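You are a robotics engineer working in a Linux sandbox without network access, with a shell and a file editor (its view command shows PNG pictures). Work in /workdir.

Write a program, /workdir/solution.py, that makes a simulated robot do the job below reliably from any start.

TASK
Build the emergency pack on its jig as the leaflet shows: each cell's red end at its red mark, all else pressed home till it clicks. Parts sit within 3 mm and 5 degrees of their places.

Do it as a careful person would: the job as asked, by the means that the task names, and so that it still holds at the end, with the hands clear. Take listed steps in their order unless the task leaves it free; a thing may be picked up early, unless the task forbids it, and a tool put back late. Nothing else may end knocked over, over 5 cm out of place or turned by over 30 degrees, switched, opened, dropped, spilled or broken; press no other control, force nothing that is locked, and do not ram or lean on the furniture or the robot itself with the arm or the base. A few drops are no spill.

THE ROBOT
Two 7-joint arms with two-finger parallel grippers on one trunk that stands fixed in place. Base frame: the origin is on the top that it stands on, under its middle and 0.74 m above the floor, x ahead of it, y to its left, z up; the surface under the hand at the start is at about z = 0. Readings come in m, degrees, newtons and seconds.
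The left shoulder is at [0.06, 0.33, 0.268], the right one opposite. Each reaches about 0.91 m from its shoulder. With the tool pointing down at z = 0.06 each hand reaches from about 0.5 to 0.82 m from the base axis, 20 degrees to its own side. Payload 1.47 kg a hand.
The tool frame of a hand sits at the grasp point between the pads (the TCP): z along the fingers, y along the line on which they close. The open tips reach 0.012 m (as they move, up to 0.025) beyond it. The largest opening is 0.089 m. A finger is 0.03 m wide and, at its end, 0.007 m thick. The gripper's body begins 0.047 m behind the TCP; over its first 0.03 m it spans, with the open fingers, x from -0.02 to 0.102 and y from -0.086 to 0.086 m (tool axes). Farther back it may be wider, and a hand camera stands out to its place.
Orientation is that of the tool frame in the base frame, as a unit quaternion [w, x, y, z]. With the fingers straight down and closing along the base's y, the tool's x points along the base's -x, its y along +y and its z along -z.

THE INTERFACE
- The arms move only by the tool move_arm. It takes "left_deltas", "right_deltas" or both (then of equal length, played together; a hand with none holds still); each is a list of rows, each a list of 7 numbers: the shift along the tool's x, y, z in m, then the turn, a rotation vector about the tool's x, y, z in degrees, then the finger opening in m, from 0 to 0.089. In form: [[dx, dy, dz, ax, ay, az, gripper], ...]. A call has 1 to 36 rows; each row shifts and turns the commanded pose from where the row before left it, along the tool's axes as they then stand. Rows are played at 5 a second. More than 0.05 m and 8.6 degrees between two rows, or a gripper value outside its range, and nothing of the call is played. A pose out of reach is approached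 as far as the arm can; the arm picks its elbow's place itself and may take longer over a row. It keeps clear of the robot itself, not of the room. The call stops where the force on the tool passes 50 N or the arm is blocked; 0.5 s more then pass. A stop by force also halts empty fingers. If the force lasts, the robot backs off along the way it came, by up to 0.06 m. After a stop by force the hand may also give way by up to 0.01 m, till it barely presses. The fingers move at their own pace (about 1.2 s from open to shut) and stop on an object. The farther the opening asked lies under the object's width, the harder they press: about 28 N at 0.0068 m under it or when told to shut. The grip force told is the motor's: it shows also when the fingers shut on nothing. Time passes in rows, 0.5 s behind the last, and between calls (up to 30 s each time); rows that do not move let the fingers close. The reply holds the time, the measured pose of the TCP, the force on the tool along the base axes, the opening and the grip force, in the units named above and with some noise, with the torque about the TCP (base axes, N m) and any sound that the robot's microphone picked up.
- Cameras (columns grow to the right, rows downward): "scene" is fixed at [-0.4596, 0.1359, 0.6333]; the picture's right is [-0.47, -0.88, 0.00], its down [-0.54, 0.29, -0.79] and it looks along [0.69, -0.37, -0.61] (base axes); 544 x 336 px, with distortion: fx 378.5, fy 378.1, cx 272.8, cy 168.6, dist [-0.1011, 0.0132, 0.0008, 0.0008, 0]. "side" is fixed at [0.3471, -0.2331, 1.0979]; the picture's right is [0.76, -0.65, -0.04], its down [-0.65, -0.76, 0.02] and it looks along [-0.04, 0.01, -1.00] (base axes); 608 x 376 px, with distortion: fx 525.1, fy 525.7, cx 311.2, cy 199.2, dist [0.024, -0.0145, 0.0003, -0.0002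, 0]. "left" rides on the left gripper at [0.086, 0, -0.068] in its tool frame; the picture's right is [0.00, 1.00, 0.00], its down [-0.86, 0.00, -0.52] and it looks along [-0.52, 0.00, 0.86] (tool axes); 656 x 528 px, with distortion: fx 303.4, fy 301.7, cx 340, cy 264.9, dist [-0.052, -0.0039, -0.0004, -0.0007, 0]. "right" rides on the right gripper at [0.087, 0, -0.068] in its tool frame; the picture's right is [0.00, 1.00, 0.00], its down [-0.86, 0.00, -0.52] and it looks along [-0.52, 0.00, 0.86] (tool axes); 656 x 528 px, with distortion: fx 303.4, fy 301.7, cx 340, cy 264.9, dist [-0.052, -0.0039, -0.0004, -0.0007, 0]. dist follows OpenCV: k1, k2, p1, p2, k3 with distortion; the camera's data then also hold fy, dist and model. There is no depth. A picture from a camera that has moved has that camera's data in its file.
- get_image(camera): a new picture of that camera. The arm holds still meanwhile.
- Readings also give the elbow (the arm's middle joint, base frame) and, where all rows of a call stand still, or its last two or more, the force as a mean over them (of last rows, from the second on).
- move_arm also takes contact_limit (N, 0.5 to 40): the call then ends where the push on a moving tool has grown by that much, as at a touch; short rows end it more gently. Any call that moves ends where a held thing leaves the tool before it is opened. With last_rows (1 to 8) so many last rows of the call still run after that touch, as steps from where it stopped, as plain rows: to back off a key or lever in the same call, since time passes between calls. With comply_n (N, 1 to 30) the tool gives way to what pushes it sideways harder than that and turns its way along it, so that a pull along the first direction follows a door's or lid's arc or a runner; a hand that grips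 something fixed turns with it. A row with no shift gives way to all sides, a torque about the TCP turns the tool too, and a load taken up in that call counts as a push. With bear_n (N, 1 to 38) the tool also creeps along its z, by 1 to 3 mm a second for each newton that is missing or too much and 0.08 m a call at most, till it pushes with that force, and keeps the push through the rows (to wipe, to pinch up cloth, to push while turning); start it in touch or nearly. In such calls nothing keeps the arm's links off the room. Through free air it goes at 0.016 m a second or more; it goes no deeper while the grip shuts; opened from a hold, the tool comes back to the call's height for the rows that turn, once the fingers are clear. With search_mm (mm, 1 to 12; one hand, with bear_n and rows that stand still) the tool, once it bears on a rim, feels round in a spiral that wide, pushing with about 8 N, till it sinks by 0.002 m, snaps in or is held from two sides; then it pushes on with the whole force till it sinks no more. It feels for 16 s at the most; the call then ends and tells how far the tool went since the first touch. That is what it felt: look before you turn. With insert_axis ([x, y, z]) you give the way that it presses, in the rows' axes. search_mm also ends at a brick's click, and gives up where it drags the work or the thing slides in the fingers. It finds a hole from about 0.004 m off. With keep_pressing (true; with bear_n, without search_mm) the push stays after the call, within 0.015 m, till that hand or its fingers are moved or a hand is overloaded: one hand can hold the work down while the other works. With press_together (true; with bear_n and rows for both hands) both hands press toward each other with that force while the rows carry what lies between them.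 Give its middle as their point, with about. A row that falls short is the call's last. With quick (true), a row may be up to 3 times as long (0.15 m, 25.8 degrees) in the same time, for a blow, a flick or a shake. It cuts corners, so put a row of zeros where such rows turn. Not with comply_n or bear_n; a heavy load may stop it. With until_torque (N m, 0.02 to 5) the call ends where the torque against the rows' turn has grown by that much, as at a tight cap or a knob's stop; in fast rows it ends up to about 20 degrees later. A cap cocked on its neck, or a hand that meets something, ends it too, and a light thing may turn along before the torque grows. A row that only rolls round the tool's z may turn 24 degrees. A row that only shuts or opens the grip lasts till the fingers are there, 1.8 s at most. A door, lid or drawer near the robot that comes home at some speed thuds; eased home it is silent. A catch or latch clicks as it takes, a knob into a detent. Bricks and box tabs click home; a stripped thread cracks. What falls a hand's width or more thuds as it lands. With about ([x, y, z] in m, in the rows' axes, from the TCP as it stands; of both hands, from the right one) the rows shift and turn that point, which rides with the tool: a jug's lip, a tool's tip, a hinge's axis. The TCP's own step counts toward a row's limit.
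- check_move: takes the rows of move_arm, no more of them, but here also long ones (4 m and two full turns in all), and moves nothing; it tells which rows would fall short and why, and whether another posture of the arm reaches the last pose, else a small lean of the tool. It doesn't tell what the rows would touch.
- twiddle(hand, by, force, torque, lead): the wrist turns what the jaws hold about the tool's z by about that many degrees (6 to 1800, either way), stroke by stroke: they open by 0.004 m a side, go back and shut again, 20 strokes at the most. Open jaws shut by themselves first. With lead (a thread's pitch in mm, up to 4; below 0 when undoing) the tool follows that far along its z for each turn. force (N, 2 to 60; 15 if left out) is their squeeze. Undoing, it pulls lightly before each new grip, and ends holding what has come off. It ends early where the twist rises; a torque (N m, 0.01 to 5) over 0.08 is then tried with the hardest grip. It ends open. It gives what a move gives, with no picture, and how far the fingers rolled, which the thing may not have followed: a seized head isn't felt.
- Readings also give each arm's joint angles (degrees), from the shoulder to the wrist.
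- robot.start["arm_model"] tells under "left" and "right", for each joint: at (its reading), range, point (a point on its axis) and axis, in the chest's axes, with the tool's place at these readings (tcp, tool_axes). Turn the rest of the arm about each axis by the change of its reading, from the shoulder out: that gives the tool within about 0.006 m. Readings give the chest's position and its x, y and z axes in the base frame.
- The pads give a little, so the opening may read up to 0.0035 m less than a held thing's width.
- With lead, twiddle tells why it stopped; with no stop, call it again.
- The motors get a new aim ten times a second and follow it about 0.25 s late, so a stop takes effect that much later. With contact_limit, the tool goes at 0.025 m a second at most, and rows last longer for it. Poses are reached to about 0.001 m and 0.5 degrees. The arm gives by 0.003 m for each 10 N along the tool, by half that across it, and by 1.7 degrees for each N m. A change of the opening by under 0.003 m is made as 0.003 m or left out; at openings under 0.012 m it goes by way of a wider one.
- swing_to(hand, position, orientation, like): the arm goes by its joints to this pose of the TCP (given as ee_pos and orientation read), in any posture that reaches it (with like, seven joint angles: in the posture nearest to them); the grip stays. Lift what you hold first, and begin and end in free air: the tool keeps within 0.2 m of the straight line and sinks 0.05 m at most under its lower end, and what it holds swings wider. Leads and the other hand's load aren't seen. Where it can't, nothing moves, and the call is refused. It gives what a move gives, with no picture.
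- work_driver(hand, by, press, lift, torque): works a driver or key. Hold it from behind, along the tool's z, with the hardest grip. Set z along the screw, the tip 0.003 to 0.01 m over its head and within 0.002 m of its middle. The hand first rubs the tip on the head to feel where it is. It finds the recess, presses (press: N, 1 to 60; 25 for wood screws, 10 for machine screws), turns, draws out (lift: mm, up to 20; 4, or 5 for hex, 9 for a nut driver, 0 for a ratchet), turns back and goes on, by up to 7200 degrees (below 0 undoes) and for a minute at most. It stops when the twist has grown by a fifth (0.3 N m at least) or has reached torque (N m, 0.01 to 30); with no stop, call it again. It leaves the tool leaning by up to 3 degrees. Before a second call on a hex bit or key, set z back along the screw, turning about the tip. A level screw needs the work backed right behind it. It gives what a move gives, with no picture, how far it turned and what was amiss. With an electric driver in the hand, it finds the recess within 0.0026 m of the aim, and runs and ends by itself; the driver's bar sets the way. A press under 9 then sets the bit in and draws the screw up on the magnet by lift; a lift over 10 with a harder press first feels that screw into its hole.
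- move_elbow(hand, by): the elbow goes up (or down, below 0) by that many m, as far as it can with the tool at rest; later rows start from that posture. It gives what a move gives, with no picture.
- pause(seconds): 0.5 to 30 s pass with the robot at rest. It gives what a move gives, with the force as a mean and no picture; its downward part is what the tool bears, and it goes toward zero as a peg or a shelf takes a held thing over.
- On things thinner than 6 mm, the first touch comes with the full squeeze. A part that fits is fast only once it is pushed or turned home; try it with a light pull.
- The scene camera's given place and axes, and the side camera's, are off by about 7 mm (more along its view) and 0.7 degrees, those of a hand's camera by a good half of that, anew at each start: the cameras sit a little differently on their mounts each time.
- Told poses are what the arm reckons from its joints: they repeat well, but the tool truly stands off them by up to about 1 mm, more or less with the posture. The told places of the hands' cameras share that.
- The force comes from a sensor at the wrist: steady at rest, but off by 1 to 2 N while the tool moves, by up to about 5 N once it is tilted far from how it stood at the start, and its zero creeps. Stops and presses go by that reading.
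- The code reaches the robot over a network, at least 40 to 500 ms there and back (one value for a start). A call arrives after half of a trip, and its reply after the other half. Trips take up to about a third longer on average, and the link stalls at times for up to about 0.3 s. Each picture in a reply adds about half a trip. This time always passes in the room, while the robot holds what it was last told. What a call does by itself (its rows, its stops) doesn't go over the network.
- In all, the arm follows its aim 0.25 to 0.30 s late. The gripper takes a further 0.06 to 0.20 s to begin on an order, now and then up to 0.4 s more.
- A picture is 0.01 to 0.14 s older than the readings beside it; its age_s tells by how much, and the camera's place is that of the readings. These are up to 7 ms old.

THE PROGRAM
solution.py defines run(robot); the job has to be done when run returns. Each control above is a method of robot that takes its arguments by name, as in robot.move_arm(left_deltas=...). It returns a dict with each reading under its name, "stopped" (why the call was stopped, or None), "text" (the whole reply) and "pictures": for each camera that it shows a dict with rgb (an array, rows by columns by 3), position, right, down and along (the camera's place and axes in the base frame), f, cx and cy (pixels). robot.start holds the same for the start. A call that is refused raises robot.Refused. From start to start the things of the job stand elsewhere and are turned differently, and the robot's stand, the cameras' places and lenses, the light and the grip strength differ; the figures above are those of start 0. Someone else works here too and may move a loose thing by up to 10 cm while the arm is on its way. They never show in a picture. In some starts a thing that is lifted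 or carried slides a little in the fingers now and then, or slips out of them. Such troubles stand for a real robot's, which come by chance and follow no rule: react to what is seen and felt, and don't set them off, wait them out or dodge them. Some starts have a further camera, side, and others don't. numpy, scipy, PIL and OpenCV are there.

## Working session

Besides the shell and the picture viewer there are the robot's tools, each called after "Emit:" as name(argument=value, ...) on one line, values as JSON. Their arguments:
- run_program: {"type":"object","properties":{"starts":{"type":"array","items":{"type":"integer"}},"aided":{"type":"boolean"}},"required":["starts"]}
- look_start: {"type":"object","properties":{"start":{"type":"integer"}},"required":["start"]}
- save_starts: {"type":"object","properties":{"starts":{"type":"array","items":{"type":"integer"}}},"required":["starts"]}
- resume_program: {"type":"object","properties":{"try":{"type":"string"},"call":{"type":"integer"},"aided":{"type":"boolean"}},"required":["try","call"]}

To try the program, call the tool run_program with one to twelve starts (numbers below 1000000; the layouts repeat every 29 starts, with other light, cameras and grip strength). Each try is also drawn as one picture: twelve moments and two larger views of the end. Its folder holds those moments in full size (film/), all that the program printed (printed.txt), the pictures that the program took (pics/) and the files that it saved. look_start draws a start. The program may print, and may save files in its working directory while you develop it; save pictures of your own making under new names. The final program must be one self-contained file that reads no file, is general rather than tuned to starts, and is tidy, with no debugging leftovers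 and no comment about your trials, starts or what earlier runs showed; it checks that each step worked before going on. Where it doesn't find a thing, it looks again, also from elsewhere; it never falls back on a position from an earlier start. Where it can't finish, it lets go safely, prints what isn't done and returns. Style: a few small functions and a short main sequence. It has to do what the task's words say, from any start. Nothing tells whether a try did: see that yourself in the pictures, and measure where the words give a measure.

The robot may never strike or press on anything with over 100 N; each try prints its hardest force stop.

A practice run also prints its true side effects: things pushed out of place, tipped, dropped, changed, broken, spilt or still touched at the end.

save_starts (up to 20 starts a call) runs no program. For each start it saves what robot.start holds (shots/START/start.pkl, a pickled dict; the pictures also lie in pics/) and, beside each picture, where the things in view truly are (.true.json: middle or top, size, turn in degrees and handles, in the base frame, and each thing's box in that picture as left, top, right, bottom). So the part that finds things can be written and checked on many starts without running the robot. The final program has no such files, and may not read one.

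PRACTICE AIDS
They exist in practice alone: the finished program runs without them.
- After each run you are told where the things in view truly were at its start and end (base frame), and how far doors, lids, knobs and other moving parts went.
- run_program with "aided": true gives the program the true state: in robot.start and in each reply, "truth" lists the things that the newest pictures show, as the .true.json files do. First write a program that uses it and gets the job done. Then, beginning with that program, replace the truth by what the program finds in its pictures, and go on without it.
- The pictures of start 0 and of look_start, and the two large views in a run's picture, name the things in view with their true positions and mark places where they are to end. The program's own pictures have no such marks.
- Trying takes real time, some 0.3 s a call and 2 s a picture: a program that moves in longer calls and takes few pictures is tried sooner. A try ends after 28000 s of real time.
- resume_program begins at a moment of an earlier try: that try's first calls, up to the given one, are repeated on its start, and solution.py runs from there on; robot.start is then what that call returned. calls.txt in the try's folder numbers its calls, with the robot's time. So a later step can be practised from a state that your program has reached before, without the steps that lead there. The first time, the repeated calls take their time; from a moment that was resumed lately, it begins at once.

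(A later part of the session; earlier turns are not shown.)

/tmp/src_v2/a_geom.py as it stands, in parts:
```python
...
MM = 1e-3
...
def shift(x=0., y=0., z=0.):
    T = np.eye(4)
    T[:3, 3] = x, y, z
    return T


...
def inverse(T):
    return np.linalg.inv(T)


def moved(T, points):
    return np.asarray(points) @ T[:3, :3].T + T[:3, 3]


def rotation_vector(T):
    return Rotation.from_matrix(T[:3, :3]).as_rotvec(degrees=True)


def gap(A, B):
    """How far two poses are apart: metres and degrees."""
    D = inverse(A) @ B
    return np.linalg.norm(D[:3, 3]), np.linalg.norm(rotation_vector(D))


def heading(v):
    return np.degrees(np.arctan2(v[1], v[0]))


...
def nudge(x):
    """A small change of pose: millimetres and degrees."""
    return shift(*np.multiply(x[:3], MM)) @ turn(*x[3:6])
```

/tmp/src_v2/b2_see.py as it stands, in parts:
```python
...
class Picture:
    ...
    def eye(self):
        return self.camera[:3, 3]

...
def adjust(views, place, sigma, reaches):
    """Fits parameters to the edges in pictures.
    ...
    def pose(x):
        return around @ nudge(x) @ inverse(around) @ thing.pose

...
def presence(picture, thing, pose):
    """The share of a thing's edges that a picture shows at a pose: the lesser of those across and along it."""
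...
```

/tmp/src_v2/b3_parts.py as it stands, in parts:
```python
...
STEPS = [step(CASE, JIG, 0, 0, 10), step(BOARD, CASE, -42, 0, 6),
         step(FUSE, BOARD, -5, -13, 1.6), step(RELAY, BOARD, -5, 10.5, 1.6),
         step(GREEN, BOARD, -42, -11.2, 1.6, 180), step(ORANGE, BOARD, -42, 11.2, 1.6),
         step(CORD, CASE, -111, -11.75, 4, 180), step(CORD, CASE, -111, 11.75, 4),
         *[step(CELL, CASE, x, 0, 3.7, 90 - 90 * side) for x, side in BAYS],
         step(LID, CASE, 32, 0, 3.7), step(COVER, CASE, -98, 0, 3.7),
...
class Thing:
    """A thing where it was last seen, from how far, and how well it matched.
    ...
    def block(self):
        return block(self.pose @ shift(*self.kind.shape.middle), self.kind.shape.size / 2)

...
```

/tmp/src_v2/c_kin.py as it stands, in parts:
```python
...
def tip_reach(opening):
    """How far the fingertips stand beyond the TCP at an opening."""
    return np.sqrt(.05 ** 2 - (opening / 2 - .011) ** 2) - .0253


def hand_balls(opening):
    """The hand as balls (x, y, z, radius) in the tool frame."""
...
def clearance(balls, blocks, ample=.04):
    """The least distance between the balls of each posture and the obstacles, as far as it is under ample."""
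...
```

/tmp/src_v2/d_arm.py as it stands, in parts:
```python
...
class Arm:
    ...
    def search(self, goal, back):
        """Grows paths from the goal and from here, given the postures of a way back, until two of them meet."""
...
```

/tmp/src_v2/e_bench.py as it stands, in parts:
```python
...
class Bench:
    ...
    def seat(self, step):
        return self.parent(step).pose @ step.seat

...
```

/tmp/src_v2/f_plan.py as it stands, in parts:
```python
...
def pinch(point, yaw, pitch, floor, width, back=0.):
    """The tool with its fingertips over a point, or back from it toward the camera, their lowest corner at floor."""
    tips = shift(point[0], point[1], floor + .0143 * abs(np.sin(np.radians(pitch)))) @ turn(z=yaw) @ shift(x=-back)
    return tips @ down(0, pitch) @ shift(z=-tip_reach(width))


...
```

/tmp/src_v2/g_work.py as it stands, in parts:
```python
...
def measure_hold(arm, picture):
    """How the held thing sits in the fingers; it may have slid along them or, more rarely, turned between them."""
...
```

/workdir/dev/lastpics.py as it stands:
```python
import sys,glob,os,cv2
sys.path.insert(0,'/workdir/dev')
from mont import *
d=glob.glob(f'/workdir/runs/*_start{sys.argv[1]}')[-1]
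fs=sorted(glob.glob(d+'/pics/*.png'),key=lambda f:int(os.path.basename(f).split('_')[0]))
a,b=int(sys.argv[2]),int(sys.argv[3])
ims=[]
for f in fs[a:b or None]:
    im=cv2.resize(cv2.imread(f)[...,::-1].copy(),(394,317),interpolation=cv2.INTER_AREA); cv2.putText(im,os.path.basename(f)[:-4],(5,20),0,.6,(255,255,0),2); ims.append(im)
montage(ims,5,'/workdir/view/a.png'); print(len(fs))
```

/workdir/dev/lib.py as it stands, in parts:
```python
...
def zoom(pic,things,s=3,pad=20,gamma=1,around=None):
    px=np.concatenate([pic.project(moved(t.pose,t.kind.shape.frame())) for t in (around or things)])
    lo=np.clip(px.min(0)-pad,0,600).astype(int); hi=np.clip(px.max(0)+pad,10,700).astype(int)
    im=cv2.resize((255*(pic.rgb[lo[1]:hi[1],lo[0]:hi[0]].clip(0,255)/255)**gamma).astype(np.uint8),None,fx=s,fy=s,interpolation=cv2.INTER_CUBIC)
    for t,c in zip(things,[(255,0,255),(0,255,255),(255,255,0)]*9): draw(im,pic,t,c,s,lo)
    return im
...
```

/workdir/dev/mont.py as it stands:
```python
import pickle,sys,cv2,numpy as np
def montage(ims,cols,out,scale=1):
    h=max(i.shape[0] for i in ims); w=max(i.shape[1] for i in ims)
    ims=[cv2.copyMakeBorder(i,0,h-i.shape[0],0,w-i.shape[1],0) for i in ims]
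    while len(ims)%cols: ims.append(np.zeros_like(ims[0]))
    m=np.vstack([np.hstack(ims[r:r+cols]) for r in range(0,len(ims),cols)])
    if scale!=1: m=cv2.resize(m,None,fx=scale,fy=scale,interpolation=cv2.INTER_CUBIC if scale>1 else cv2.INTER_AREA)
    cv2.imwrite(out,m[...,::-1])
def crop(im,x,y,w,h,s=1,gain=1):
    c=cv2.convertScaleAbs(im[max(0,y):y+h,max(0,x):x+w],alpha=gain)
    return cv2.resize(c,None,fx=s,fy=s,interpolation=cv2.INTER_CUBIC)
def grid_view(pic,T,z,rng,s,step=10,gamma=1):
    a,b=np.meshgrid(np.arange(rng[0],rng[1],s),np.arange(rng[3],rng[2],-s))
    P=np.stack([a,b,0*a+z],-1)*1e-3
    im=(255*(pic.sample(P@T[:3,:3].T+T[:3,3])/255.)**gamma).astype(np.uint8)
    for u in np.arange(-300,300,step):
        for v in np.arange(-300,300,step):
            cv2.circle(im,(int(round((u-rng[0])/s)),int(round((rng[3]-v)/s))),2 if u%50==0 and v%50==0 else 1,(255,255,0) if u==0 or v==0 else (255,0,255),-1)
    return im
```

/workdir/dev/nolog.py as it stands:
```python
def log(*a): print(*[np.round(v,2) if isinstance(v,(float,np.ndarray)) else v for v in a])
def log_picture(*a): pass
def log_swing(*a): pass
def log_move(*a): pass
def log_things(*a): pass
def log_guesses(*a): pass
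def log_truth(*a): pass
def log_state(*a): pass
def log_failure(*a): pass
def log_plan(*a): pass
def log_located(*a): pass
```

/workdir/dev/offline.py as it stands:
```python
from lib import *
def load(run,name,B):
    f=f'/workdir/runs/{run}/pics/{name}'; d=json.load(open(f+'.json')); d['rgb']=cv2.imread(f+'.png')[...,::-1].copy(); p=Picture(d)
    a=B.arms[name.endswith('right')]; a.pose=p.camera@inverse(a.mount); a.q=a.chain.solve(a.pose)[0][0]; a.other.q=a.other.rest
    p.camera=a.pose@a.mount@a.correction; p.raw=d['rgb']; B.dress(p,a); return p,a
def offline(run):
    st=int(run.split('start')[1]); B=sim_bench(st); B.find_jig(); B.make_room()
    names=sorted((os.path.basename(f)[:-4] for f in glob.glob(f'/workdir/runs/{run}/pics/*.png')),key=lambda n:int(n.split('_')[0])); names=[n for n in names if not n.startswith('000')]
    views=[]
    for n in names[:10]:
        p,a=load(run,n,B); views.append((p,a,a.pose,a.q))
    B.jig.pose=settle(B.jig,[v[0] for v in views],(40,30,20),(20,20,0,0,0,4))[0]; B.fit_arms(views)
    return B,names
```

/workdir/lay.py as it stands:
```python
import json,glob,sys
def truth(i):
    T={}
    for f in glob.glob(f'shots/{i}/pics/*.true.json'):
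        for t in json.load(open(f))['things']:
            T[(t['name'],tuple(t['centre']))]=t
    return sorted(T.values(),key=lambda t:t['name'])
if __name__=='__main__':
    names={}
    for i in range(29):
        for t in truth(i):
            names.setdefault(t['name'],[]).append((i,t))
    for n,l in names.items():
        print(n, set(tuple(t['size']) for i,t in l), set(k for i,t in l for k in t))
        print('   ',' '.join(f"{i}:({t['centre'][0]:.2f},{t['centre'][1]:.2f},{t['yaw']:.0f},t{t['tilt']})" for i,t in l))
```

View /workdir/view/a.png

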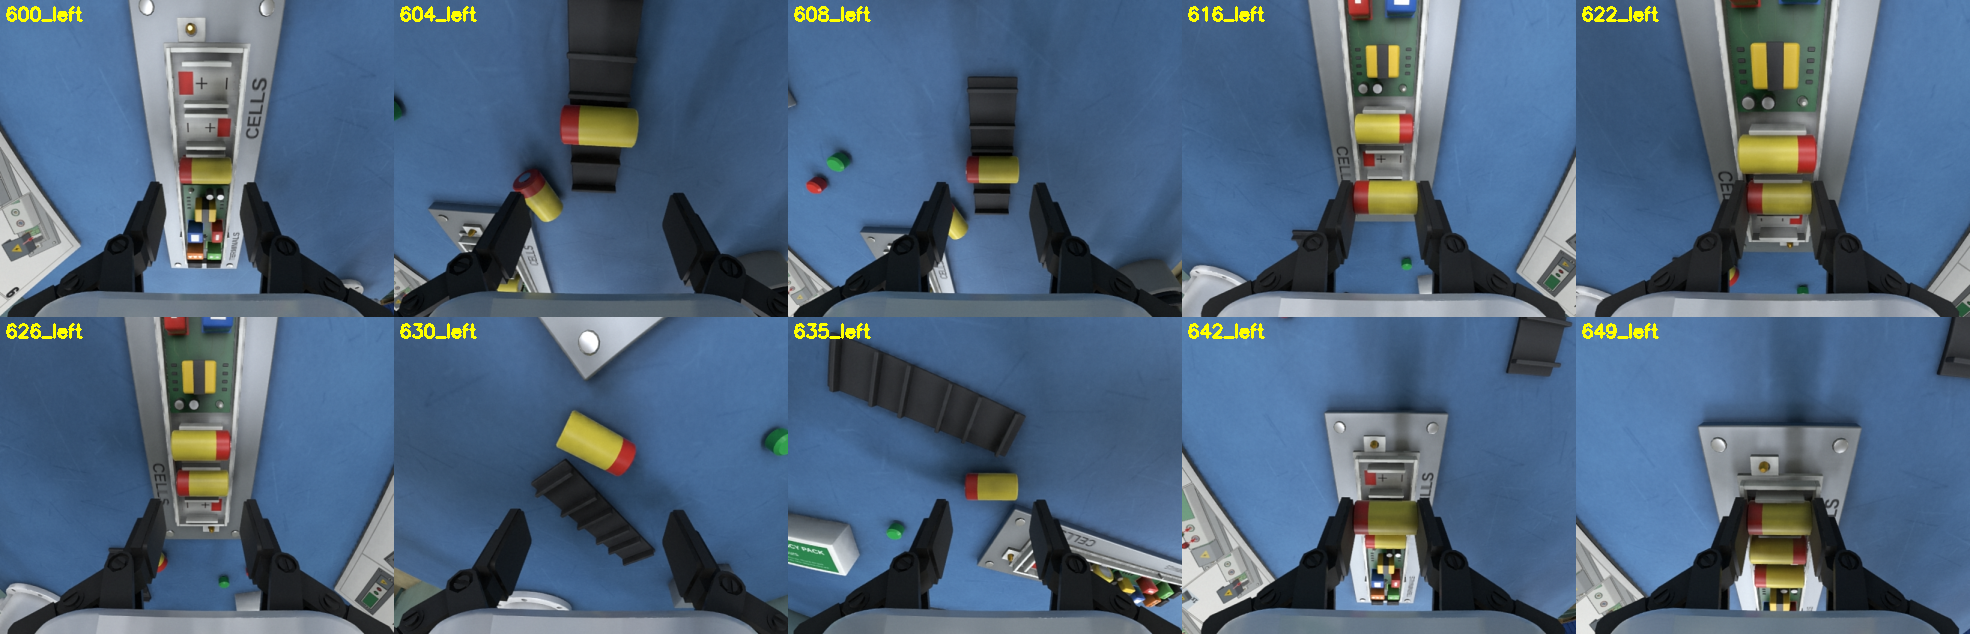

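```bash
cd /workdir && cat dev/x_probe.py; ls runs/040_start147; head -c 3000 runs/040_start147/log.txt; head -c 2000 runs/040_start147/printed.txt; cat dev/hooks.py
```

```text
def run(robot):
    bench = Bench(robot)
    bench.find_jig(); bench.make_room()
    out = []
    rng = np.random.default_rng(0)
    foot = np.r_[bench.arms[0].chain.foot, 0]
    for arm in bench.arms[::-1]:
        for opening in (.03, .089):
            home = shift(*foot + (.2, -.14, .12)) @ down(-35, -20)
            q, ok = arm.chain.solve([home])
            arm.swing(q[0]); arm.grip(opening)
            n = 0
            while n < (110 if opening < .05 else 40):
                az = rng.uniform(-70, 0)
                way = turn(z=az)[:3, 0]
                back = rng.random() < .25
                yaw = az + rng.uniform(-90, 90) + 180 * back
                pitch = rng.uniform(20, 60) if back else rng.uniform(-60, 0)
                h = rng.choice([.002, .002, .03, .06])
                A = pinch(foot + way * .17, yaw, pitch, h, opening)
                Z = pinch(foot + way * .06, yaw, pitch, h, opening)
                qa, ok = arm.chain.solve([A])
                if not ok[0] or arm.room(qa, bench.stand, opening)[0] < .03 or abs(qa[0] - arm.q)[6] > 2.9:
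                    continue
                n += 1
                rows = []
                for P, Q in ((arm.aim, shift(*way * .06) @ A), (shift(*way * .06) @ A, A)):
                    D = inverse(P) @ Q
                    rows.append([*D[:3, 3].tolist(), *rotation_vector(D).tolist(), opening])
                D = inverse(A) @ Z
                rows += [[*(D[:3, 3] / 22).tolist(), 0, 0, 0, opening]] * 22
                r = robot.check_move(**{arm.name + '_deltas': rows})
                out.append((arm.name, opening, A, Z, qa[0], r['text']))
                if n < 3: print(r['text'][:700], [k for k in r])
    pickle.dump((out, foot, dump(bench)), open('probe.pkl', 'wb'))
calls.txt
dev.pkl
film
film.png
log.txt
pics
printed.txt
probe.pkl
solution.py
[0] leaflet 1.45 [1.44, 0.26]
[7]     r 1 [0. 0. 0.]  z 119.5 e [-0.1  0.2  0.5] F [ 0.1 -0.5  0.2] w 30.4 0.1 
[119]     r 1 [0. 0. 0.]  z 119.5 e [-0.2  0.1  0.5] F [ 0.1 -0.4  0.1] w 88.8 0.2 
[163]     l 1 [0. 0. 0.]  z 120.0 e [0.1 0.2 0. ] F [-0.1 -0.1  0.1] w 30.4 0.1 
[275]     l 1 [0. 0. 0.]  z 120.0 e [0.1 0.2 0. ] F [-0.1  0.   0.1] w 88.8 0.1 
[315] END t 56.6 cpu 7.7
right hand would fall short: row 9, 10, 11, 12, 13, 14, 15, 16, 17, 18, 19, 20, 21, 22, 23, 24 (row 9: the arm would meet the robot's body; short by 0.004 m and 0.0 degrees; no clear posture reaches the last pose from here) ['stopped', 'text', 'right hand would fall short', 'truth', 'pictures']
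right hand would fall short: row 22, 23, 24 (row 22: the arm would meet the robot's body; short by 0.007 m and 0.0 degrees; no clear posture reaches the last pose from here) ['stopped', 'text', 'right hand would fall short', 'truth', 'pictures']
right hand would fall short: row 17, 18, 19, 20, 21, 22, 23, 24 (row 17: the arm would meet the robot's body; short by 0.004 m and 0.0 degrees; no clear posture reaches the last pose from here) ['stopped', 'text', 'right hand would fall short', 'truth', 'pictures']
right hand would fall short: row 10, 11, 12, 13, 14, 15, 16, 17, 18, 19, 20, 21, 22, 23, 24 (row 10: the arm would meet the robot's body; short by 0.004 m and 0.0 degrees; no clear posture reaches the last pose from here) ['stopped', 'text', 'right hand would fall short', 'truth', 'pictures']
left hand would fall short: row 1, 2, 3, 4, 5, 6, 7, 8, 9, 10, 11, 12, 13, 14, 15, 16, 17, 18, 19, 20, 21, 22, 23, 24 (row 1: joint 2, 7 at its end (1 is at the shoulder); short by 0.038 m and 71.0 degrees; no clear posture reaches the last pose from here) ['stopped', 'text', 'left hand would fall short', 'truth', 'pictures']
left hand would fall short: row 17, 18, 19, 20, 21, 22, 23, 24 (row 17: the arm would meet the robot's body; short by 0.004 m and 0.0 degrees; no clear posture reaches the last pose from here) ['stopped', 'text', 'left hand would fall short', 'truth', 'pictures']
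left hand would fall short: row 2, 11, 12, 13, 14, 15, 16, 17, 18, 19, 20, 21, 22, 23, 24 (row 2: the arm would meet the robot's body; short by 0.01 m and 0.0 degrees; no clear posture reaches the last pose from here) ['stopped', 'text', 'left hand would fall short', 'truth', 'pictures']
left hand would f

# ---------------------------------------------------------------- dev hooks
import pickle, time, base64, zlib, traceback
np.set_printoptions(suppress=True, linewidth=200)
DEV = dict(calls=0, pics=[], states={}, truth=None, t=0., resume=None, stop=99)
ALL = {k.name: k for k in (*KINDS, JIG, LEAFLET)}


LOG = open('log.txt', 'w', buffering=1)


def log(*a):
    print(f"[{DEV['calls']}]", *[np.round(v, 2) if isinstance(v, (float, np.ndarray, np.floating)) else v for v in a], file=LOG)


def pack(t):
    return t and (t.kind.name, t.pose.copy(), t.distance, t.score, t.sure, t.stray, t.lead)


def unpack(p):
    if p is None:
        return None
    t = Thing(ALL[p[0]], *p[1:4]); t.sure = p[4]; t.stray = len(p) > 5 and p[5]; t.lead = p[6] if len(p) > 6 else .2
    return t


def dump(bench, grids=True):
    return dict(jig=pack(bench.jig), leaflet=pack(bench.leaflet), loose=[pack(t) for t in bench.loose], seated=[pack(t) for t in bench.seated],
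                seen=bench.seen.copy() if grids else None, bare=bench.bare.copy() if grids else None, failures=bench.failures, clicked=bench.clicked,
                arms=[dict({k: getattr(a, k) for k in ('opening', 'held', 'rest', 'correction', 'errors', 'mount', 'q', 'pose', 'aim', 'width', 'chain_data', 'holding')}, trail=a.trail[-12:], refused=list(a.refused), load=pack(a.load)) for a in bench.arms])


def restore(robot, s):
    bench = object.__new__(globals().get('_Bench', Bench))
    bench.robot, bench.arms = robot, []
    for name, d in zip(('left', 'right'), s['arms']):
        a = Arm.__new__(Arm); a.__dict__.update(d); a.robot, a.name, a.bench, a.load = robot, name, bench, unpack(d['load'])
        a.aim = d.get('aim', a.pose); a.errors = d.get('errors', np.zeros(7)); a.trail = list(d.get('trail', [])); a.refused = list(d.get('refused', [])); a.holding = d.get('holding', a.width); a.squeeze = 28; a.stops = 0; a.chain = Chain(*a.chain_data); bench.arms.append(a)
    bench.stand = stand_blocks([arm.chain.foot for arm in bench.arms])
    bench.grid = np.stack(np.meshgrid(*[np.arange(SQUARE / 2 - half, half, SQUARE) for half in BENCH], [0]), -1)[:, :, 0]
    bench.jig, bench.leaflet, bench.failures, bench.seen, bench.bare = unpack(s['jig']), unpack(s['leaflet']), s['failures'], s['seen'], s['bare']
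    bench.last_seen, bench.odd = {}, np.zeros(bench.grid.shape[:2], bool)
    bench.misses, bench.clicked = 0, s.get('clicked', False)
    bench.loose, bench.seated = [unpack(p) for p in s['loose']], [unpack(p) for p in s['seated']]
    return bench


def log_picture(arm, picture):
    DEV['pics'].append(dict(dump(arm.bench, False), call=DEV['calls'], arm=arm.name))


def log_swing(arm, q, reply):
    if reply['stopped'] or abs(arm.q - q).max() > .3:
        log('SWING', arm.name, np.degrees(arm.q - q), reply["stopped"])


def notes(reply):
    skip = ('time_s', 'left_', 'right_', 'chest', 'truth', 'left joints', 'right joints', 'stops so far')
    return ' | '.join(l for l in reply['text'].split('\n') if l.strip() and not l.startswith(skip)).replace('the force on the tool changed by as much as was asked; the commanded pose now lies on the row\'s line, as far along as the tool got', 'touch')[:420]


def log_move(arm, rows, options, reply):
    extra = notes(reply)
    log('   ', arm.name[0], len(rows), np.sum(rows, 0)[:3] * 1e3, {k: v for k, v in options.items() if k not in ('insert_axis', 'comply_n')} or '', 'z', arm.pose[2, 3] * 1e3, 'e', ((inverse(arm.aim) @ arm.pose)[:3, 3] * 1e3).round(1),
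        'F', arm.force, 'w', arm.width * 1e3, reply[arm.name + '_grasp_force'], extra)


def log_things(bench):
    log('things', ' '.join(f"{t.kind.name[:4]}({t.middle[0]*1e3:.0f},{t.middle[1]*1e3:.0f},{t.score:.2f})" for t in bench.loose if not getattr(t, 'told', 0)))
    for t in bench.loose:
        t.told = 1


def log_guesses(guesses):
    log('guess', ' '.join(f"{t.kind.name[:4]}:{t.score:.2f}/{t.pose[2,2]:.0f}/{heading(t.pose[:,2]):.0f}" for t in guesses[:4]))


def log_truth(bench, thing):
    truth = DEV['truth']
    truth = truth.get('things') if isinstance(truth, dict) else truth
    if truth:
        t = min(truth, key=lambda t: np.linalg.norm(np.subtract(t['centre'], thing.middle)))
        log('truth', t['name'], (np.subtract(t['centre'], thing.middle)) * 1e3, 'yaw', t['yaw'], heading(thing.pose[:, 0]), 'tilt', t.get('tilt'))


def log_located(thing, seat):
    log('located', *([thing.kind.name, thing.middle * 1e3, 'from seat', (inverse(seat) @ thing.pose)[:3, 3] * 1e3, rotation_vector(inverse(seat) @ thing.pose), thing.score, thing.sure] if thing else [None]))
    if thing:
        log_truth(None, thing)


def log_plan(bench, thing, plan):
    log('plan', thing.kind.name, plan.purpose, plan.arm.name, plan.cost, 'at', thing.middle * 1e3, 'pitch', np.degrees(np.arcsin((plan.pose @ plan.grasp)[2, 0])), '' if plan.goal is None else plan.goal[:3, 3] * 1e3)


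def log_failure(bench, trouble):
    DEV['fails'] = DEV.get('fails', 0) + 1
    DEV['states'][DEV['calls']] = dump(bench)
    log('FAILURE', DEV['fails'], trouble)
    if DEV['fails'] >= DEV.get('maxfail', 99):
        raise SystemExit


def log_state(bench):
    DEV['states'][DEV['calls']] = dump(bench)
    log('STATE', len(bench.seated), STEPS[len(bench.seated)][0].name, 't', DEV['t'], 'cpu', time.process_time())
    if len(bench.seated) >= DEV['stop']:
        raise SystemExit


class Counted:
    def __init__(self, robot):
        self.robot = robot

    def __getattr__(self, name):
        f = getattr(self.robot, name)
        if name in ('start', 'Refused'):
            return f

        def call(**k):
            reply = f(**k)
            DEV['calls'] += 1
            DEV['t'] = reply.get('time_s', DEV['t'])
            DEV['truth'] = reply.get('truth') or DEV['truth']
            return reply
        return call


_run, _prepare, _arm_init = run, prepare, Arm.__init__


def _init(self, robot, name, bench):
    self.chain_data = robot.start['arm_model'][name], np.array(robot.start['chest position'])
    _arm_init(self, robot, name, bench)


Arm.__init__ = _init


_Bench = Bench


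def prepare(bench):
    if not DEV['resume']:
        _prepare(bench)


def Bench(robot):
    if DEV['resume']:
        DEV['calls'], s = pickle.loads(zlib.decompress(base64.b64decode(DEV['resume'])))
        DEV['start'] = s
        return restore(robot, s)
    return _Bench(robot)


def run(robot):
    try:
        _run(Counted(robot))
    except SystemExit:
        pass
    except Exception:
        print(traceback.format_exc()); log(traceback.format_exc())
    log('END t', DEV['t'], 'cpu', time.process_time()); print('calls', DEV['calls'], 't', DEV['t'], 'cpu', round(time.process_time()))
    pickle.dump(DEV, open('dev.pkl', 'wb'))


_sits_well = sits_well


def sits_well(bench, picture, thing, parent):
    ok = _sits_well(bench, picture, thing, parent)
    log_truth(bench, thing)
    if thing.kind.name in DEV.get('top', []):
        DEV['top'].remove(thing.kind.name)
        return False
    return ok


_line_up = line_up


def line_up(bench, arm, step):
    n = len(bench.seated)
    mode = DEV.get('drop', '').ljust(15, '-')[n]
    if mode != '-' and n not in DEV.setdefault('dropped', []):
        DEV['dropped'].append(n)
        rng = np.random.default_rng(n + int(abs(bench.jig.pose[0, 3]) * 1e4))
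        tool = bench.seat(step) @ inverse(arm.held)
        top = max(t.corners[:, 2].max() for t in (bench.jig, *bench.seated))
        height = top + .012 - bench.seat(step)[2, 3]
        hover(arm, tool, height)
        if mode == 'a':
            arm.line(raised(tool, rng.uniform(step.kind.entry + .002, height)), .004)
        else:
            d = bench.jig.pose[:3, :3] @ (rng.uniform(-.04, .04), rng.uniform(-.035, .035), 0)
            arm.line(spun(raised(tool, height + rng.uniform(0, .012)), tool[:3, 3], d[0], d[1], rng.uniform(-25, 25)))
        load, arm.load = arm.load, None
        arm.grip(min(OPEN, arm.width + .02))
        log('DROP', mode, step.kind.name)
        load.pose, load.stray = arm.pose @ arm.held, True
        load.pose[2, 3] = .01
        bench.loose.append(load)
        raise Trouble('dropped for practice')
    return _line_up(bench, arm, step)
```

```bash
cd /workdir && ./r <<'E'
from lib import *
import re
out,foot,st=pickle.load(open('/workdir/runs/040_start147/probe.pkl','rb'))
rows=[]
for name,op,A,Z,qa,text in out:
    m=re.search(r"\(row (\d+): the arm would meet the robot's body; short by ([\d.]+)",text)
    if 'fall short' in text and (not m or int(m[1])<3): continue
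    f=(int(m[1])-2)/22 if m else 1
    T=A.copy(); T[:3,3]=A[:3,3]+(Z-A)[:3,3]*(f-(float(m[2])/.11 if m else 0))
    hb=hand_balls(op); P=moved(T,hb[:,:3]); tips=moved(T,np.array([(x,y,tip_reach(op)) for x in np.linspace(-.015,.015,13) for y in (-op/2,op/2)]))
    low=tips[tips[:,2]<.012]
    if not len(low) or op>.05: continue
    way=(A-Z)[:3,3]; az=heading(way)
    yaw=(heading(np.cross(T[:3,1],(0,0,1)))-az+180)%360-180
    b=clearance(np.c_[P,hb[:,3]][None],[block(shift(*foot)@shift(.019,0,.061),(0,0,0),.065)])[0]
    rows.append((round(np.linalg.norm((low-foot)[:,:2],axis=1).min()*1e3),name,round(az),round(yaw),round(np.degrees(np.arcsin(T[2,0]))),round(b*1e3,1),bool(m)))
for r in sorted(rows)[:45]: print(r)
E
```

```text
(71, 'right', -60, 168, -50, np.float64(1.2), True)
(77, 'left', -64, -52, 35, np.float64(8.9), True)
(77, 'right', -61, 5, 41, np.float64(2.7), True)
(79, 'left', -37, -29, 50, np.float64(2.1), True)
(79, 'right', -29, -160, -21, np.float64(5.5), True)
(81, 'left', -44, -43, 41, np.float64(5.0), True)
(81, 'right', -59, 35, 52, np.float64(2.8), True)
(82, 'left', -53, -157, -25, np.float64(9.6), True)
(82, 'right', -40, 16, 53, np.float64(-0.0), True)
(82, 'right', -19, -6, 47, np.float64(1.5), True)
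(83, 'left', -43, -13, 40, np.float64(8.6), True)
(83, 'left', -26, -26, 47, np.float64(2.7), True)
(83, 'right', -68, -111, -52, np.float64(1.9), True)
(83, 'right', -50, -145, -48, np.float64(2.5), True)
(83, 'right', -12, -4, 45, np.float64(1.2), True)
(84, 'left', -48, -154, -52, np.float64(3.0), True)
(84, 'left', -12, -4, 58, np.float64(1.0), True)
(84, 'right', -30, -175, -41, np.float64(3.0), True)
(85, 'left', -47, -135, -31, np.float64(7.7), True)
(85, 'left', -37, -170, -38, np.float64(4.2), True)
(85, 'left', -11, -177, -58, np.float64(0.3), True)
(85, 'right', -20, -28, 46, np.float64(2.3), True)
(85, 'right', -9, 159, -37, np.float64(3.5), True)
(86, 'left', -33, -62, 41, np.float64(6.7), True)
(86, 'right', -35, 51, 35, np.float64(5.7), True)
(87, 'left', -32, -141, -47, np.float64(2.8), True)
(87, 'right', -20, 32, 38, np.float64(3.6), True)
(87, 'right', -2, -32, 49, np.float64(1.9), True)
(88, 'left', -9, -54, 55, np.float64(3.2), True)
(88, 'right', -2, -43, 45, np.float64(2.2), True)
(89, 'left', -29, -70, 43, np.float64(8.8), True)
(89, 'left', -4, -120, -55, np.float64(3.7), True)
(91, 'left', -13, -114, -52, np.float64(6.9), True)
(91, 'left', -11, -121, -50, np.float64(6.1), True)
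(91, 'left', -5, -117, -36, np.float64(3.5), True)
(92, 'right', -10, 2, 39, np.float64(8.4), True)
(93, 'left', -15, -80, 46, np.float64(0.5), True)
(94, 'left', -31, -80, 41, np.float64(3.5), True)
(94, 'left', -11, -102, -51, np.float64(0.1), True)
(94, 'right', -56, 31, 28, np.float64(20.2), True)
(95, 'left', -30, -83, 47, np.float64(4.9), True)
(95, 'left', -26, -77, 39, np.float64(4.4), True)
(95, 'right', -17, -66, 29, np.float64(4.1), True)
(95, 'right', -9, -81, 48, np.float64(0.2), True)
(97, 'left', -12, -43, 28, np.float64(16.5), True)
```

```bash
cd /workdir && python3 dev/lastpics.py 231 -17 -7 && cp view/a.png view/b.png && python3 dev/lastpics.py 234 -17 -7 && python3 -c "
import cv2,numpy as np
cv2.imwrite('view/a.png',np.vstack([cv2.imread('view/b.png'),cv2.imread('view/a.png')]))"
```

```text
119
107
```

View /workdir/view/a.png

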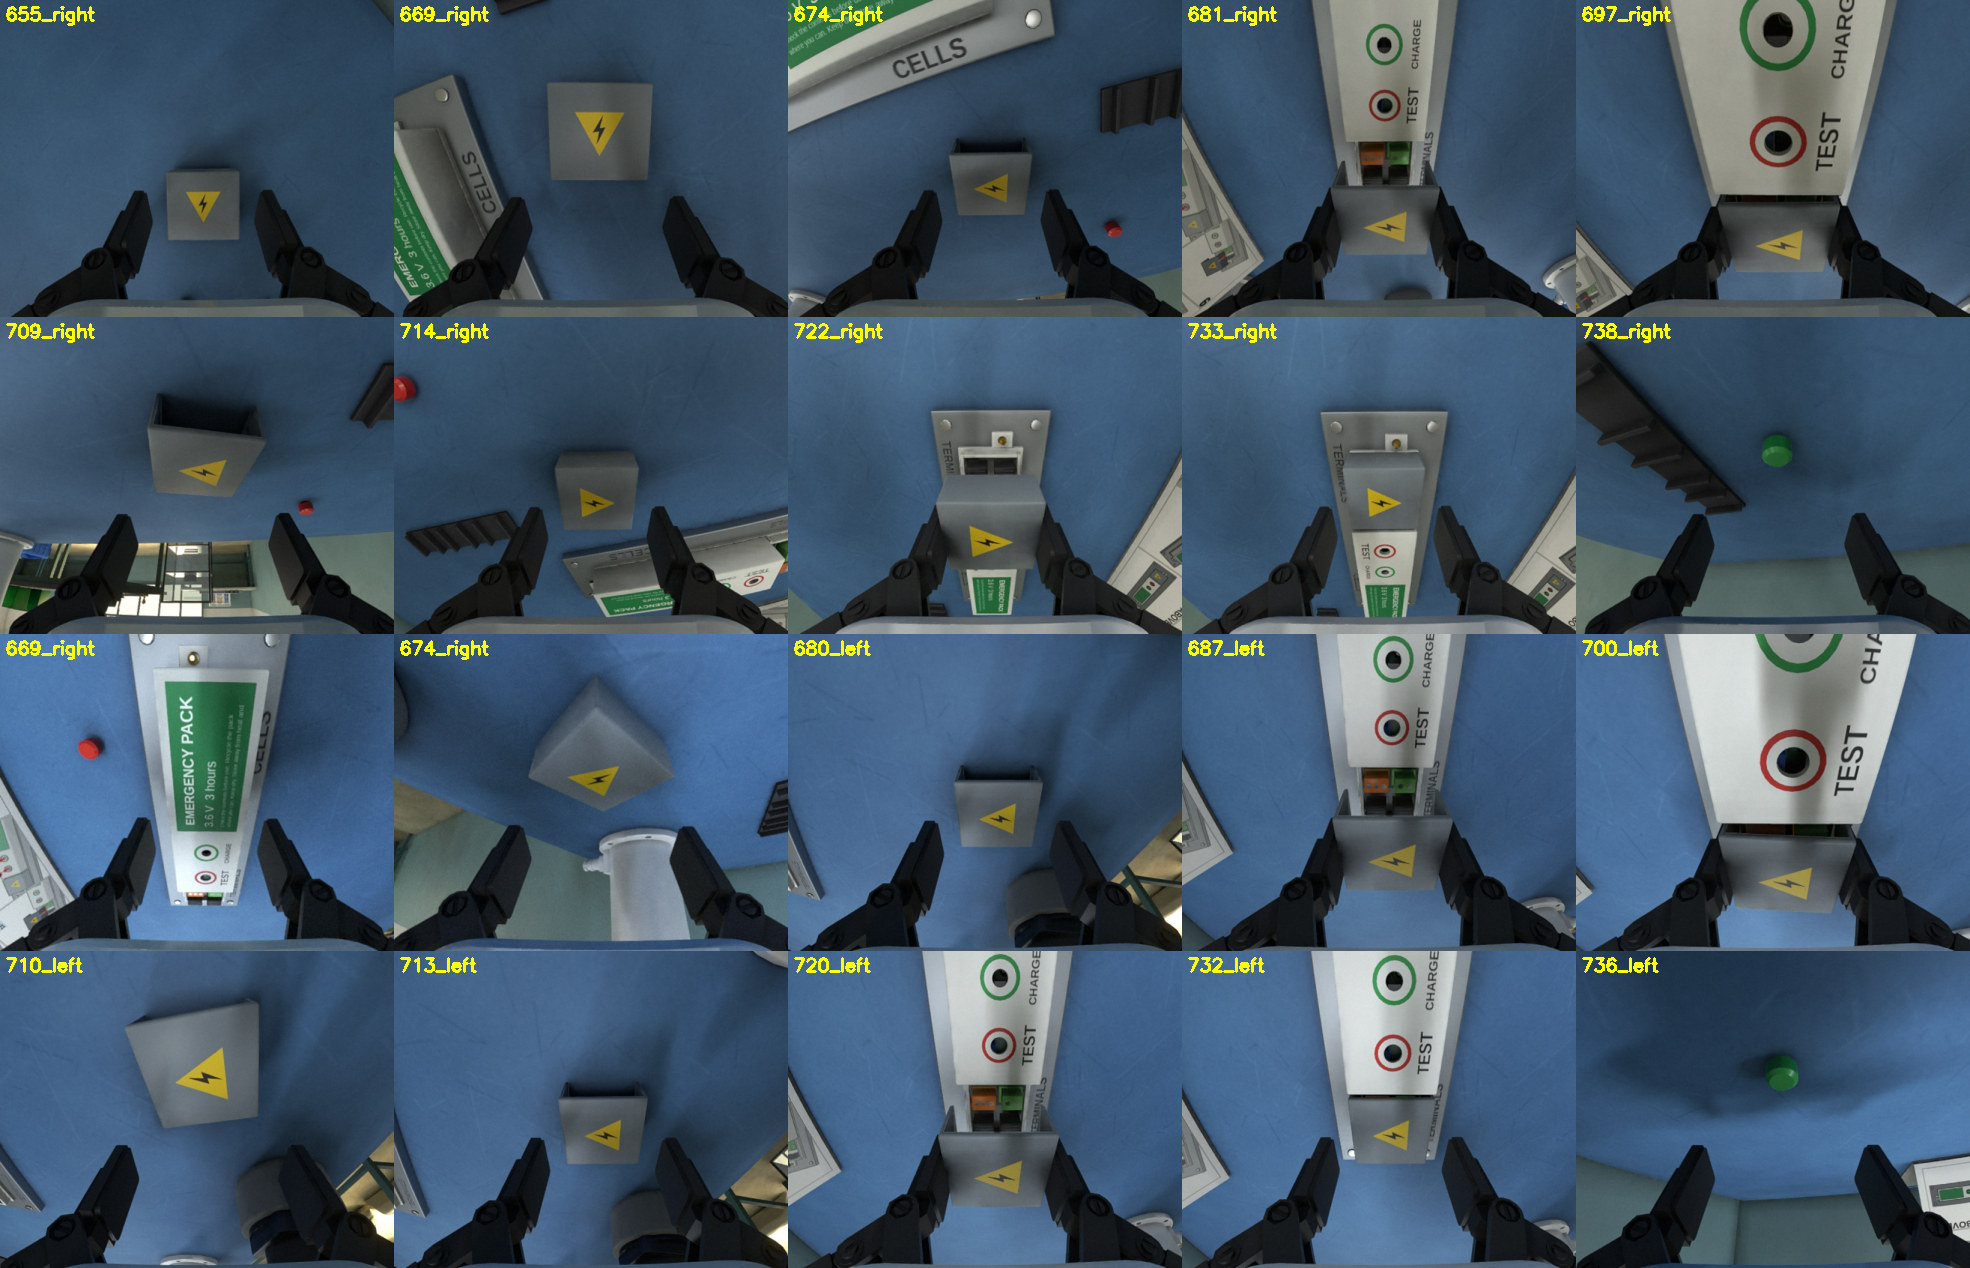

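```bash
cd /workdir && timeout 560 ./r <<'E'
from offline import *
ims=[]
for run,n0,n1 in (('061_start231','681_right','697_right'),('062_start234','687_left','700_left')):
    B,names=offline(run)
    for st in STEPS[:12]: B.seated.append(Thing(st.kind,B.seat(st)))
    st=STEPS[12]; k=st.kind; seat=B.seat(st)
    a=B.arms[n0.endswith('right')]; a.width=.057; a.opening=0.; a.load=Thing(k,seat)
    p,a=load(run,n0,B) if False else (None,a)
    best=None
    a.held=np.eye(4); p,a=load(run,n0,B)
    a.held=min((inverse(pinch(k.hold,k.facing+side,pitch,k.hold[2],k.width)) for side in (0,180) for pitch in (0,-12,12)),key=lambda h:gap(a.pose@h,seat)[1])
    p,a=load(run,n0,B); a.held=measure_hold(a,p); tool=seat@inverse(a.held)
    p,a=load(run,n1,B); print(run,'tool off',(inverse(tool)@a.pose)[:3,3]*1e3,rotation_vector(inverse(tool)@a.pose))
    T,around=inverse(a.mount@a.correction),shift(z=tip_reach(a.width)-.006)
    res=[]
    for slide in np.arange(-17.5,1,2.5):
      for sigma,reaches in (((.5,.5,.6,0,0,.5),(6,3,2)),((4,.5,4,.3,6,.5),(24,12,6,3,2))):
        held=lambda x:around@nudge(x)@shift(z=slide*MM)@inverse(around)@a.held
        x,s=adjust([(p,a.load)],lambda x:[T@held(x)],sigma,reaches); P=a.pose@held(x); res.append((s,P))
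        print(slide,sigma[0],x.round(1),round(s,2),'pres',round(presence(p,a.load,P),2),((inverse(seat)@P)[:3,3]*1e3).round(1),rotation_vector(inverse(seat)@P).round(1))
    p.rgb=p.raw.astype(float); ims.append(zoom(p,[Thing(k,max(res,key=lambda r:r[0])[1])],3,60))
montage([cv2.resize(i,(900,760)) for i in ims],2,'/workdir/view/a.png')
E
awk '$1>=640 && $1<=700' runs/061_start231/calls.txt | tr '\n' ';'
```

```text
640 1054.7 s move_arm;641 1056.0 s swing_to;642 1058.9 s swing_to;643 1059.8 s swing_to;644 1062.2 s move_arm;645 1064.4 s move_arm;646 1065.6 s move_arm;647 1066.8 s move_arm;648 1068.2 s move_arm;649 1069.3 s swing_to;650 1070.5 s swing_to;651 1070.6 s get_image;652 1072.2 s move_arm;653 1073.5 s swing_to;654 1077.8 s swing_to;655 1078.7 s swing_to;656 1078.8 s get_image;657 1079.8 s move_arm;658 1081.6 s move_arm;659 1083.3 s move_arm;660 1084.5 s move_arm;661 1091.8 s swing_to;662 1092.8 s swing_to;663 1092.9 s get_image;664 1094.1 s move_arm;665 1096.7 s move_arm;666 1099.6 s move_arm;667 1101.8 s move_arm;668 1104.0 s move_arm;669 1106.2 s move_arm;670 1108.4 s move_arm;671 1109.4 s move_arm;672 1110.2 s move_arm;673 1111.4 s move_arm;674 1111.5 s get_image;675 1113.1 s move_arm;676 1114.4 s move_arm;677 1115.5 s swing_to;678 1117.3 s swing_to;679 1117.4 s get_image;680 1120.1 s swing_to;681 1122.6 s move_arm;682 1123.6 s swing_to;683 1126.7 s swing_to;684 1126.8 s get_image;685 1127.8 s move_arm;686 1129.6 s move_arm;687 1131.0 s move_arm;688 1132.2 s move_arm;689 1133.4 s swing_to;690 1135.5 s swing_to;691 1135.6 s get_image;692 1136.7 s move_arm;693 1138.1 s move_arm;694 1139.5 s move_arm;695 1141.7 s move_arm;696 1143.9 s move_arm;697 1146.1 s move_arm;698 1148.3 s move_arm;699 1150.5 s move_arm;700 1152.7 s move_arm;Traceback (most recent call last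):
  File "/tmp/t_15020.py", line 4, in <module>
    B,names=offline(run)
            ~~~~~~~^^^^^
  File "/workdir/dev/offline.py", line 7, in offline
    st=int(run.split('start')[1]); B=sim_bench(st); B.find_jig(); B.make_room()
                                     ~~~~~~~~~^^^^
  File "/workdir/dev/lib.py", line 39, in sim_bench
    r=Sim(i); r.bench=B=Bench(r); return B
  File "/workdir/dev/lib.py", line 28, in __init__
    def __init__(s,i): Fake.__init__(s,i); s.state={k:v for k,v in s.start.items() if k!='pictures'}; s.state['stopped']=None; s.state['text']=''; s.n=0
                       ~~~~~~~~~~~~~^^^^^
  File "/workdir/dev/lib.py", line 19, in __init__
    def __init__(s,i): s.start=pickle.load(open(f'/workdir/shots/{i}/start.pkl','rb'))
                                           ~~~~^^^^^^^^^^^^^^^^^^^^^^^^^^^^^^^^^^^^^^
FileNotFoundError: [Errno 2] No such file or directory: '/workdir/shots/231/start.pkl'
```

View /workdir/view/a.png

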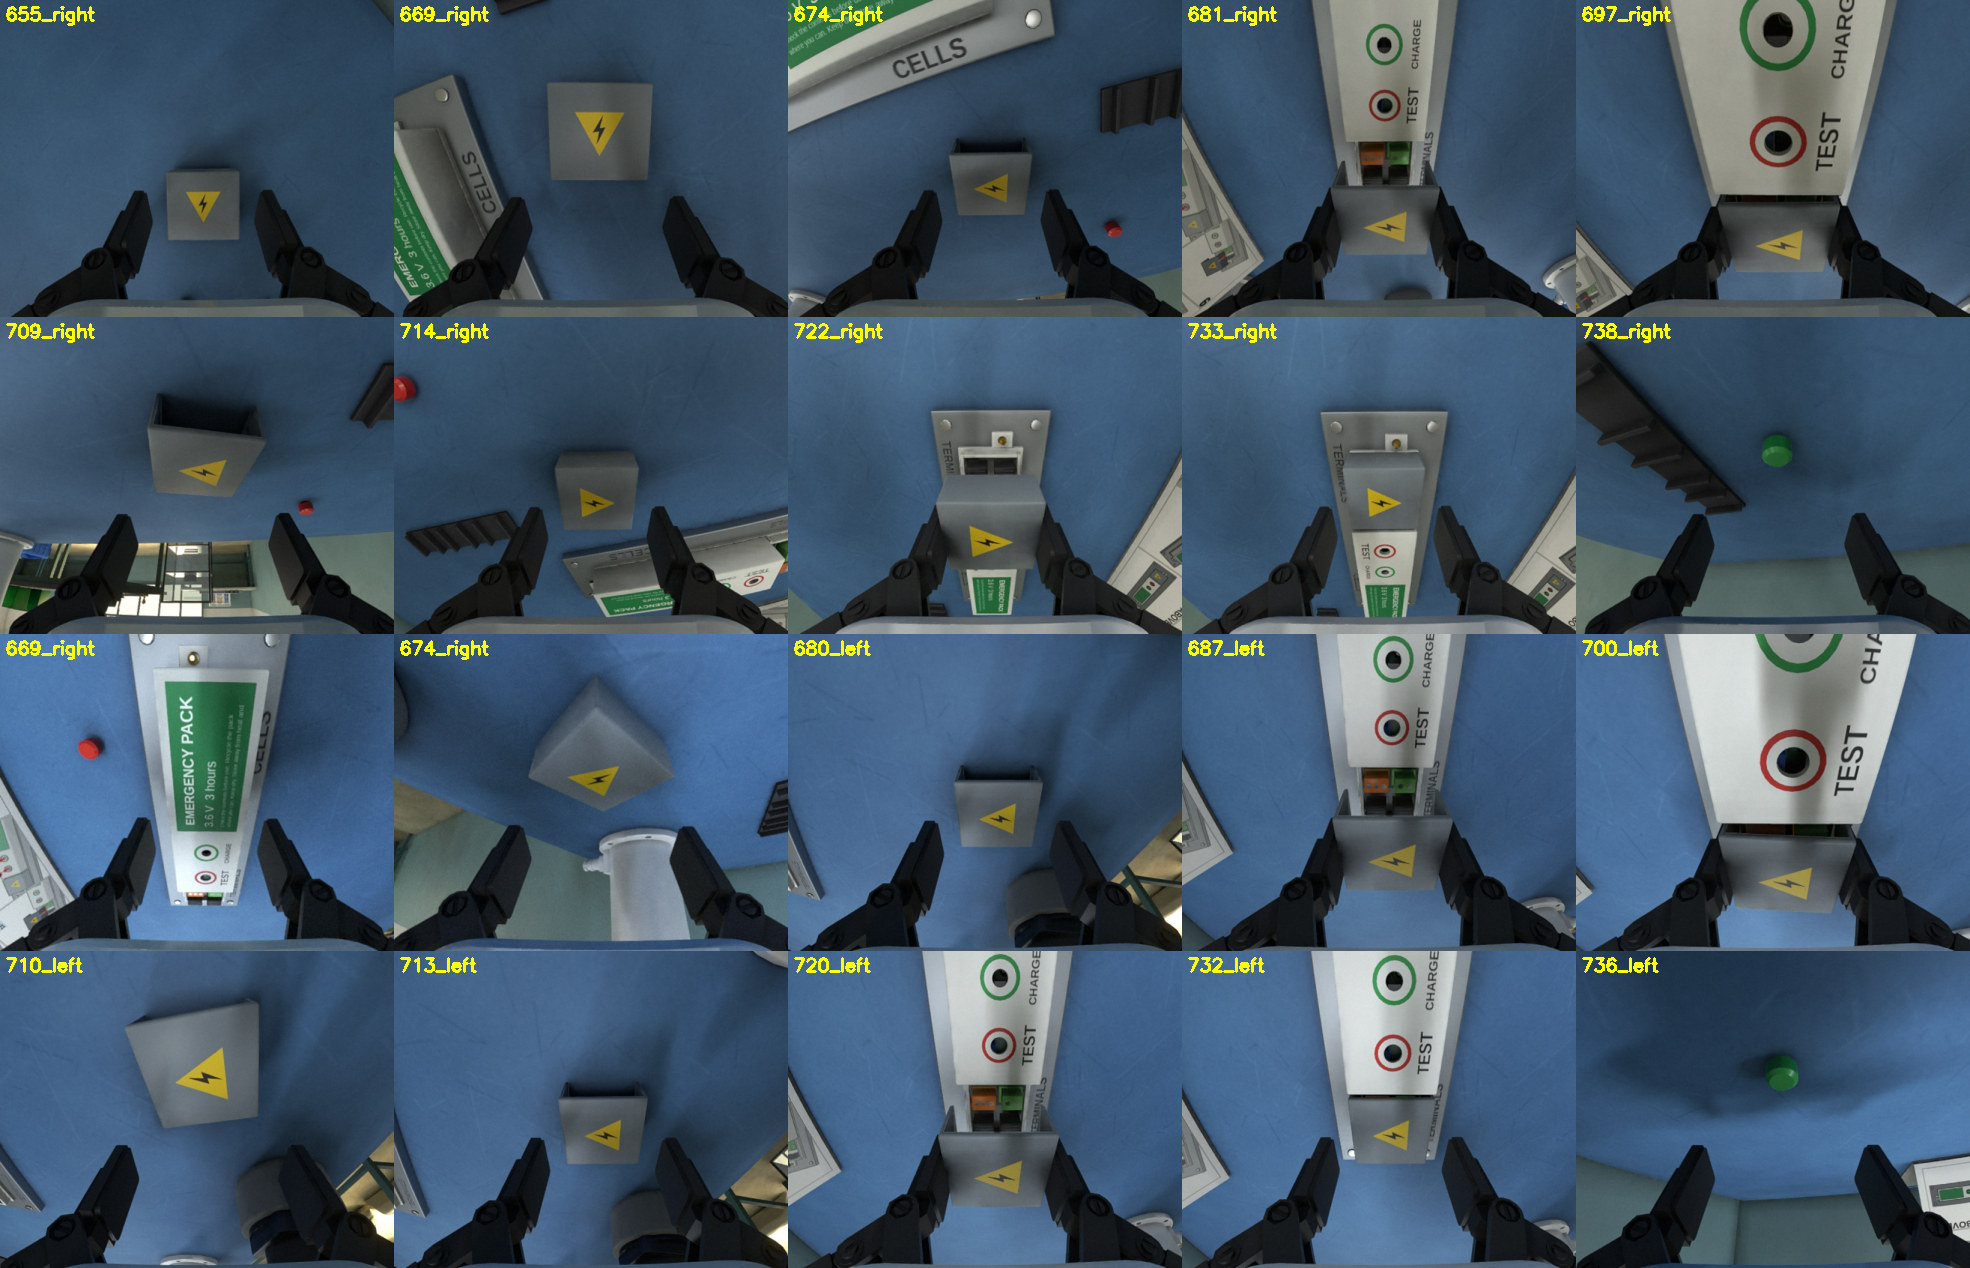

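Emit:
save_starts(starts=[231,234])

```text
shots/231: start.pkl, pics/000_scene.true.json, pics/000_right.true.json, pics/000_left.true.json, pics/000_side.true.json
shots/234: start.pkl, pics/000_scene.true.json, pics/000_right.true.json, pics/000_left.true.json, pics/000_side.true.json
```

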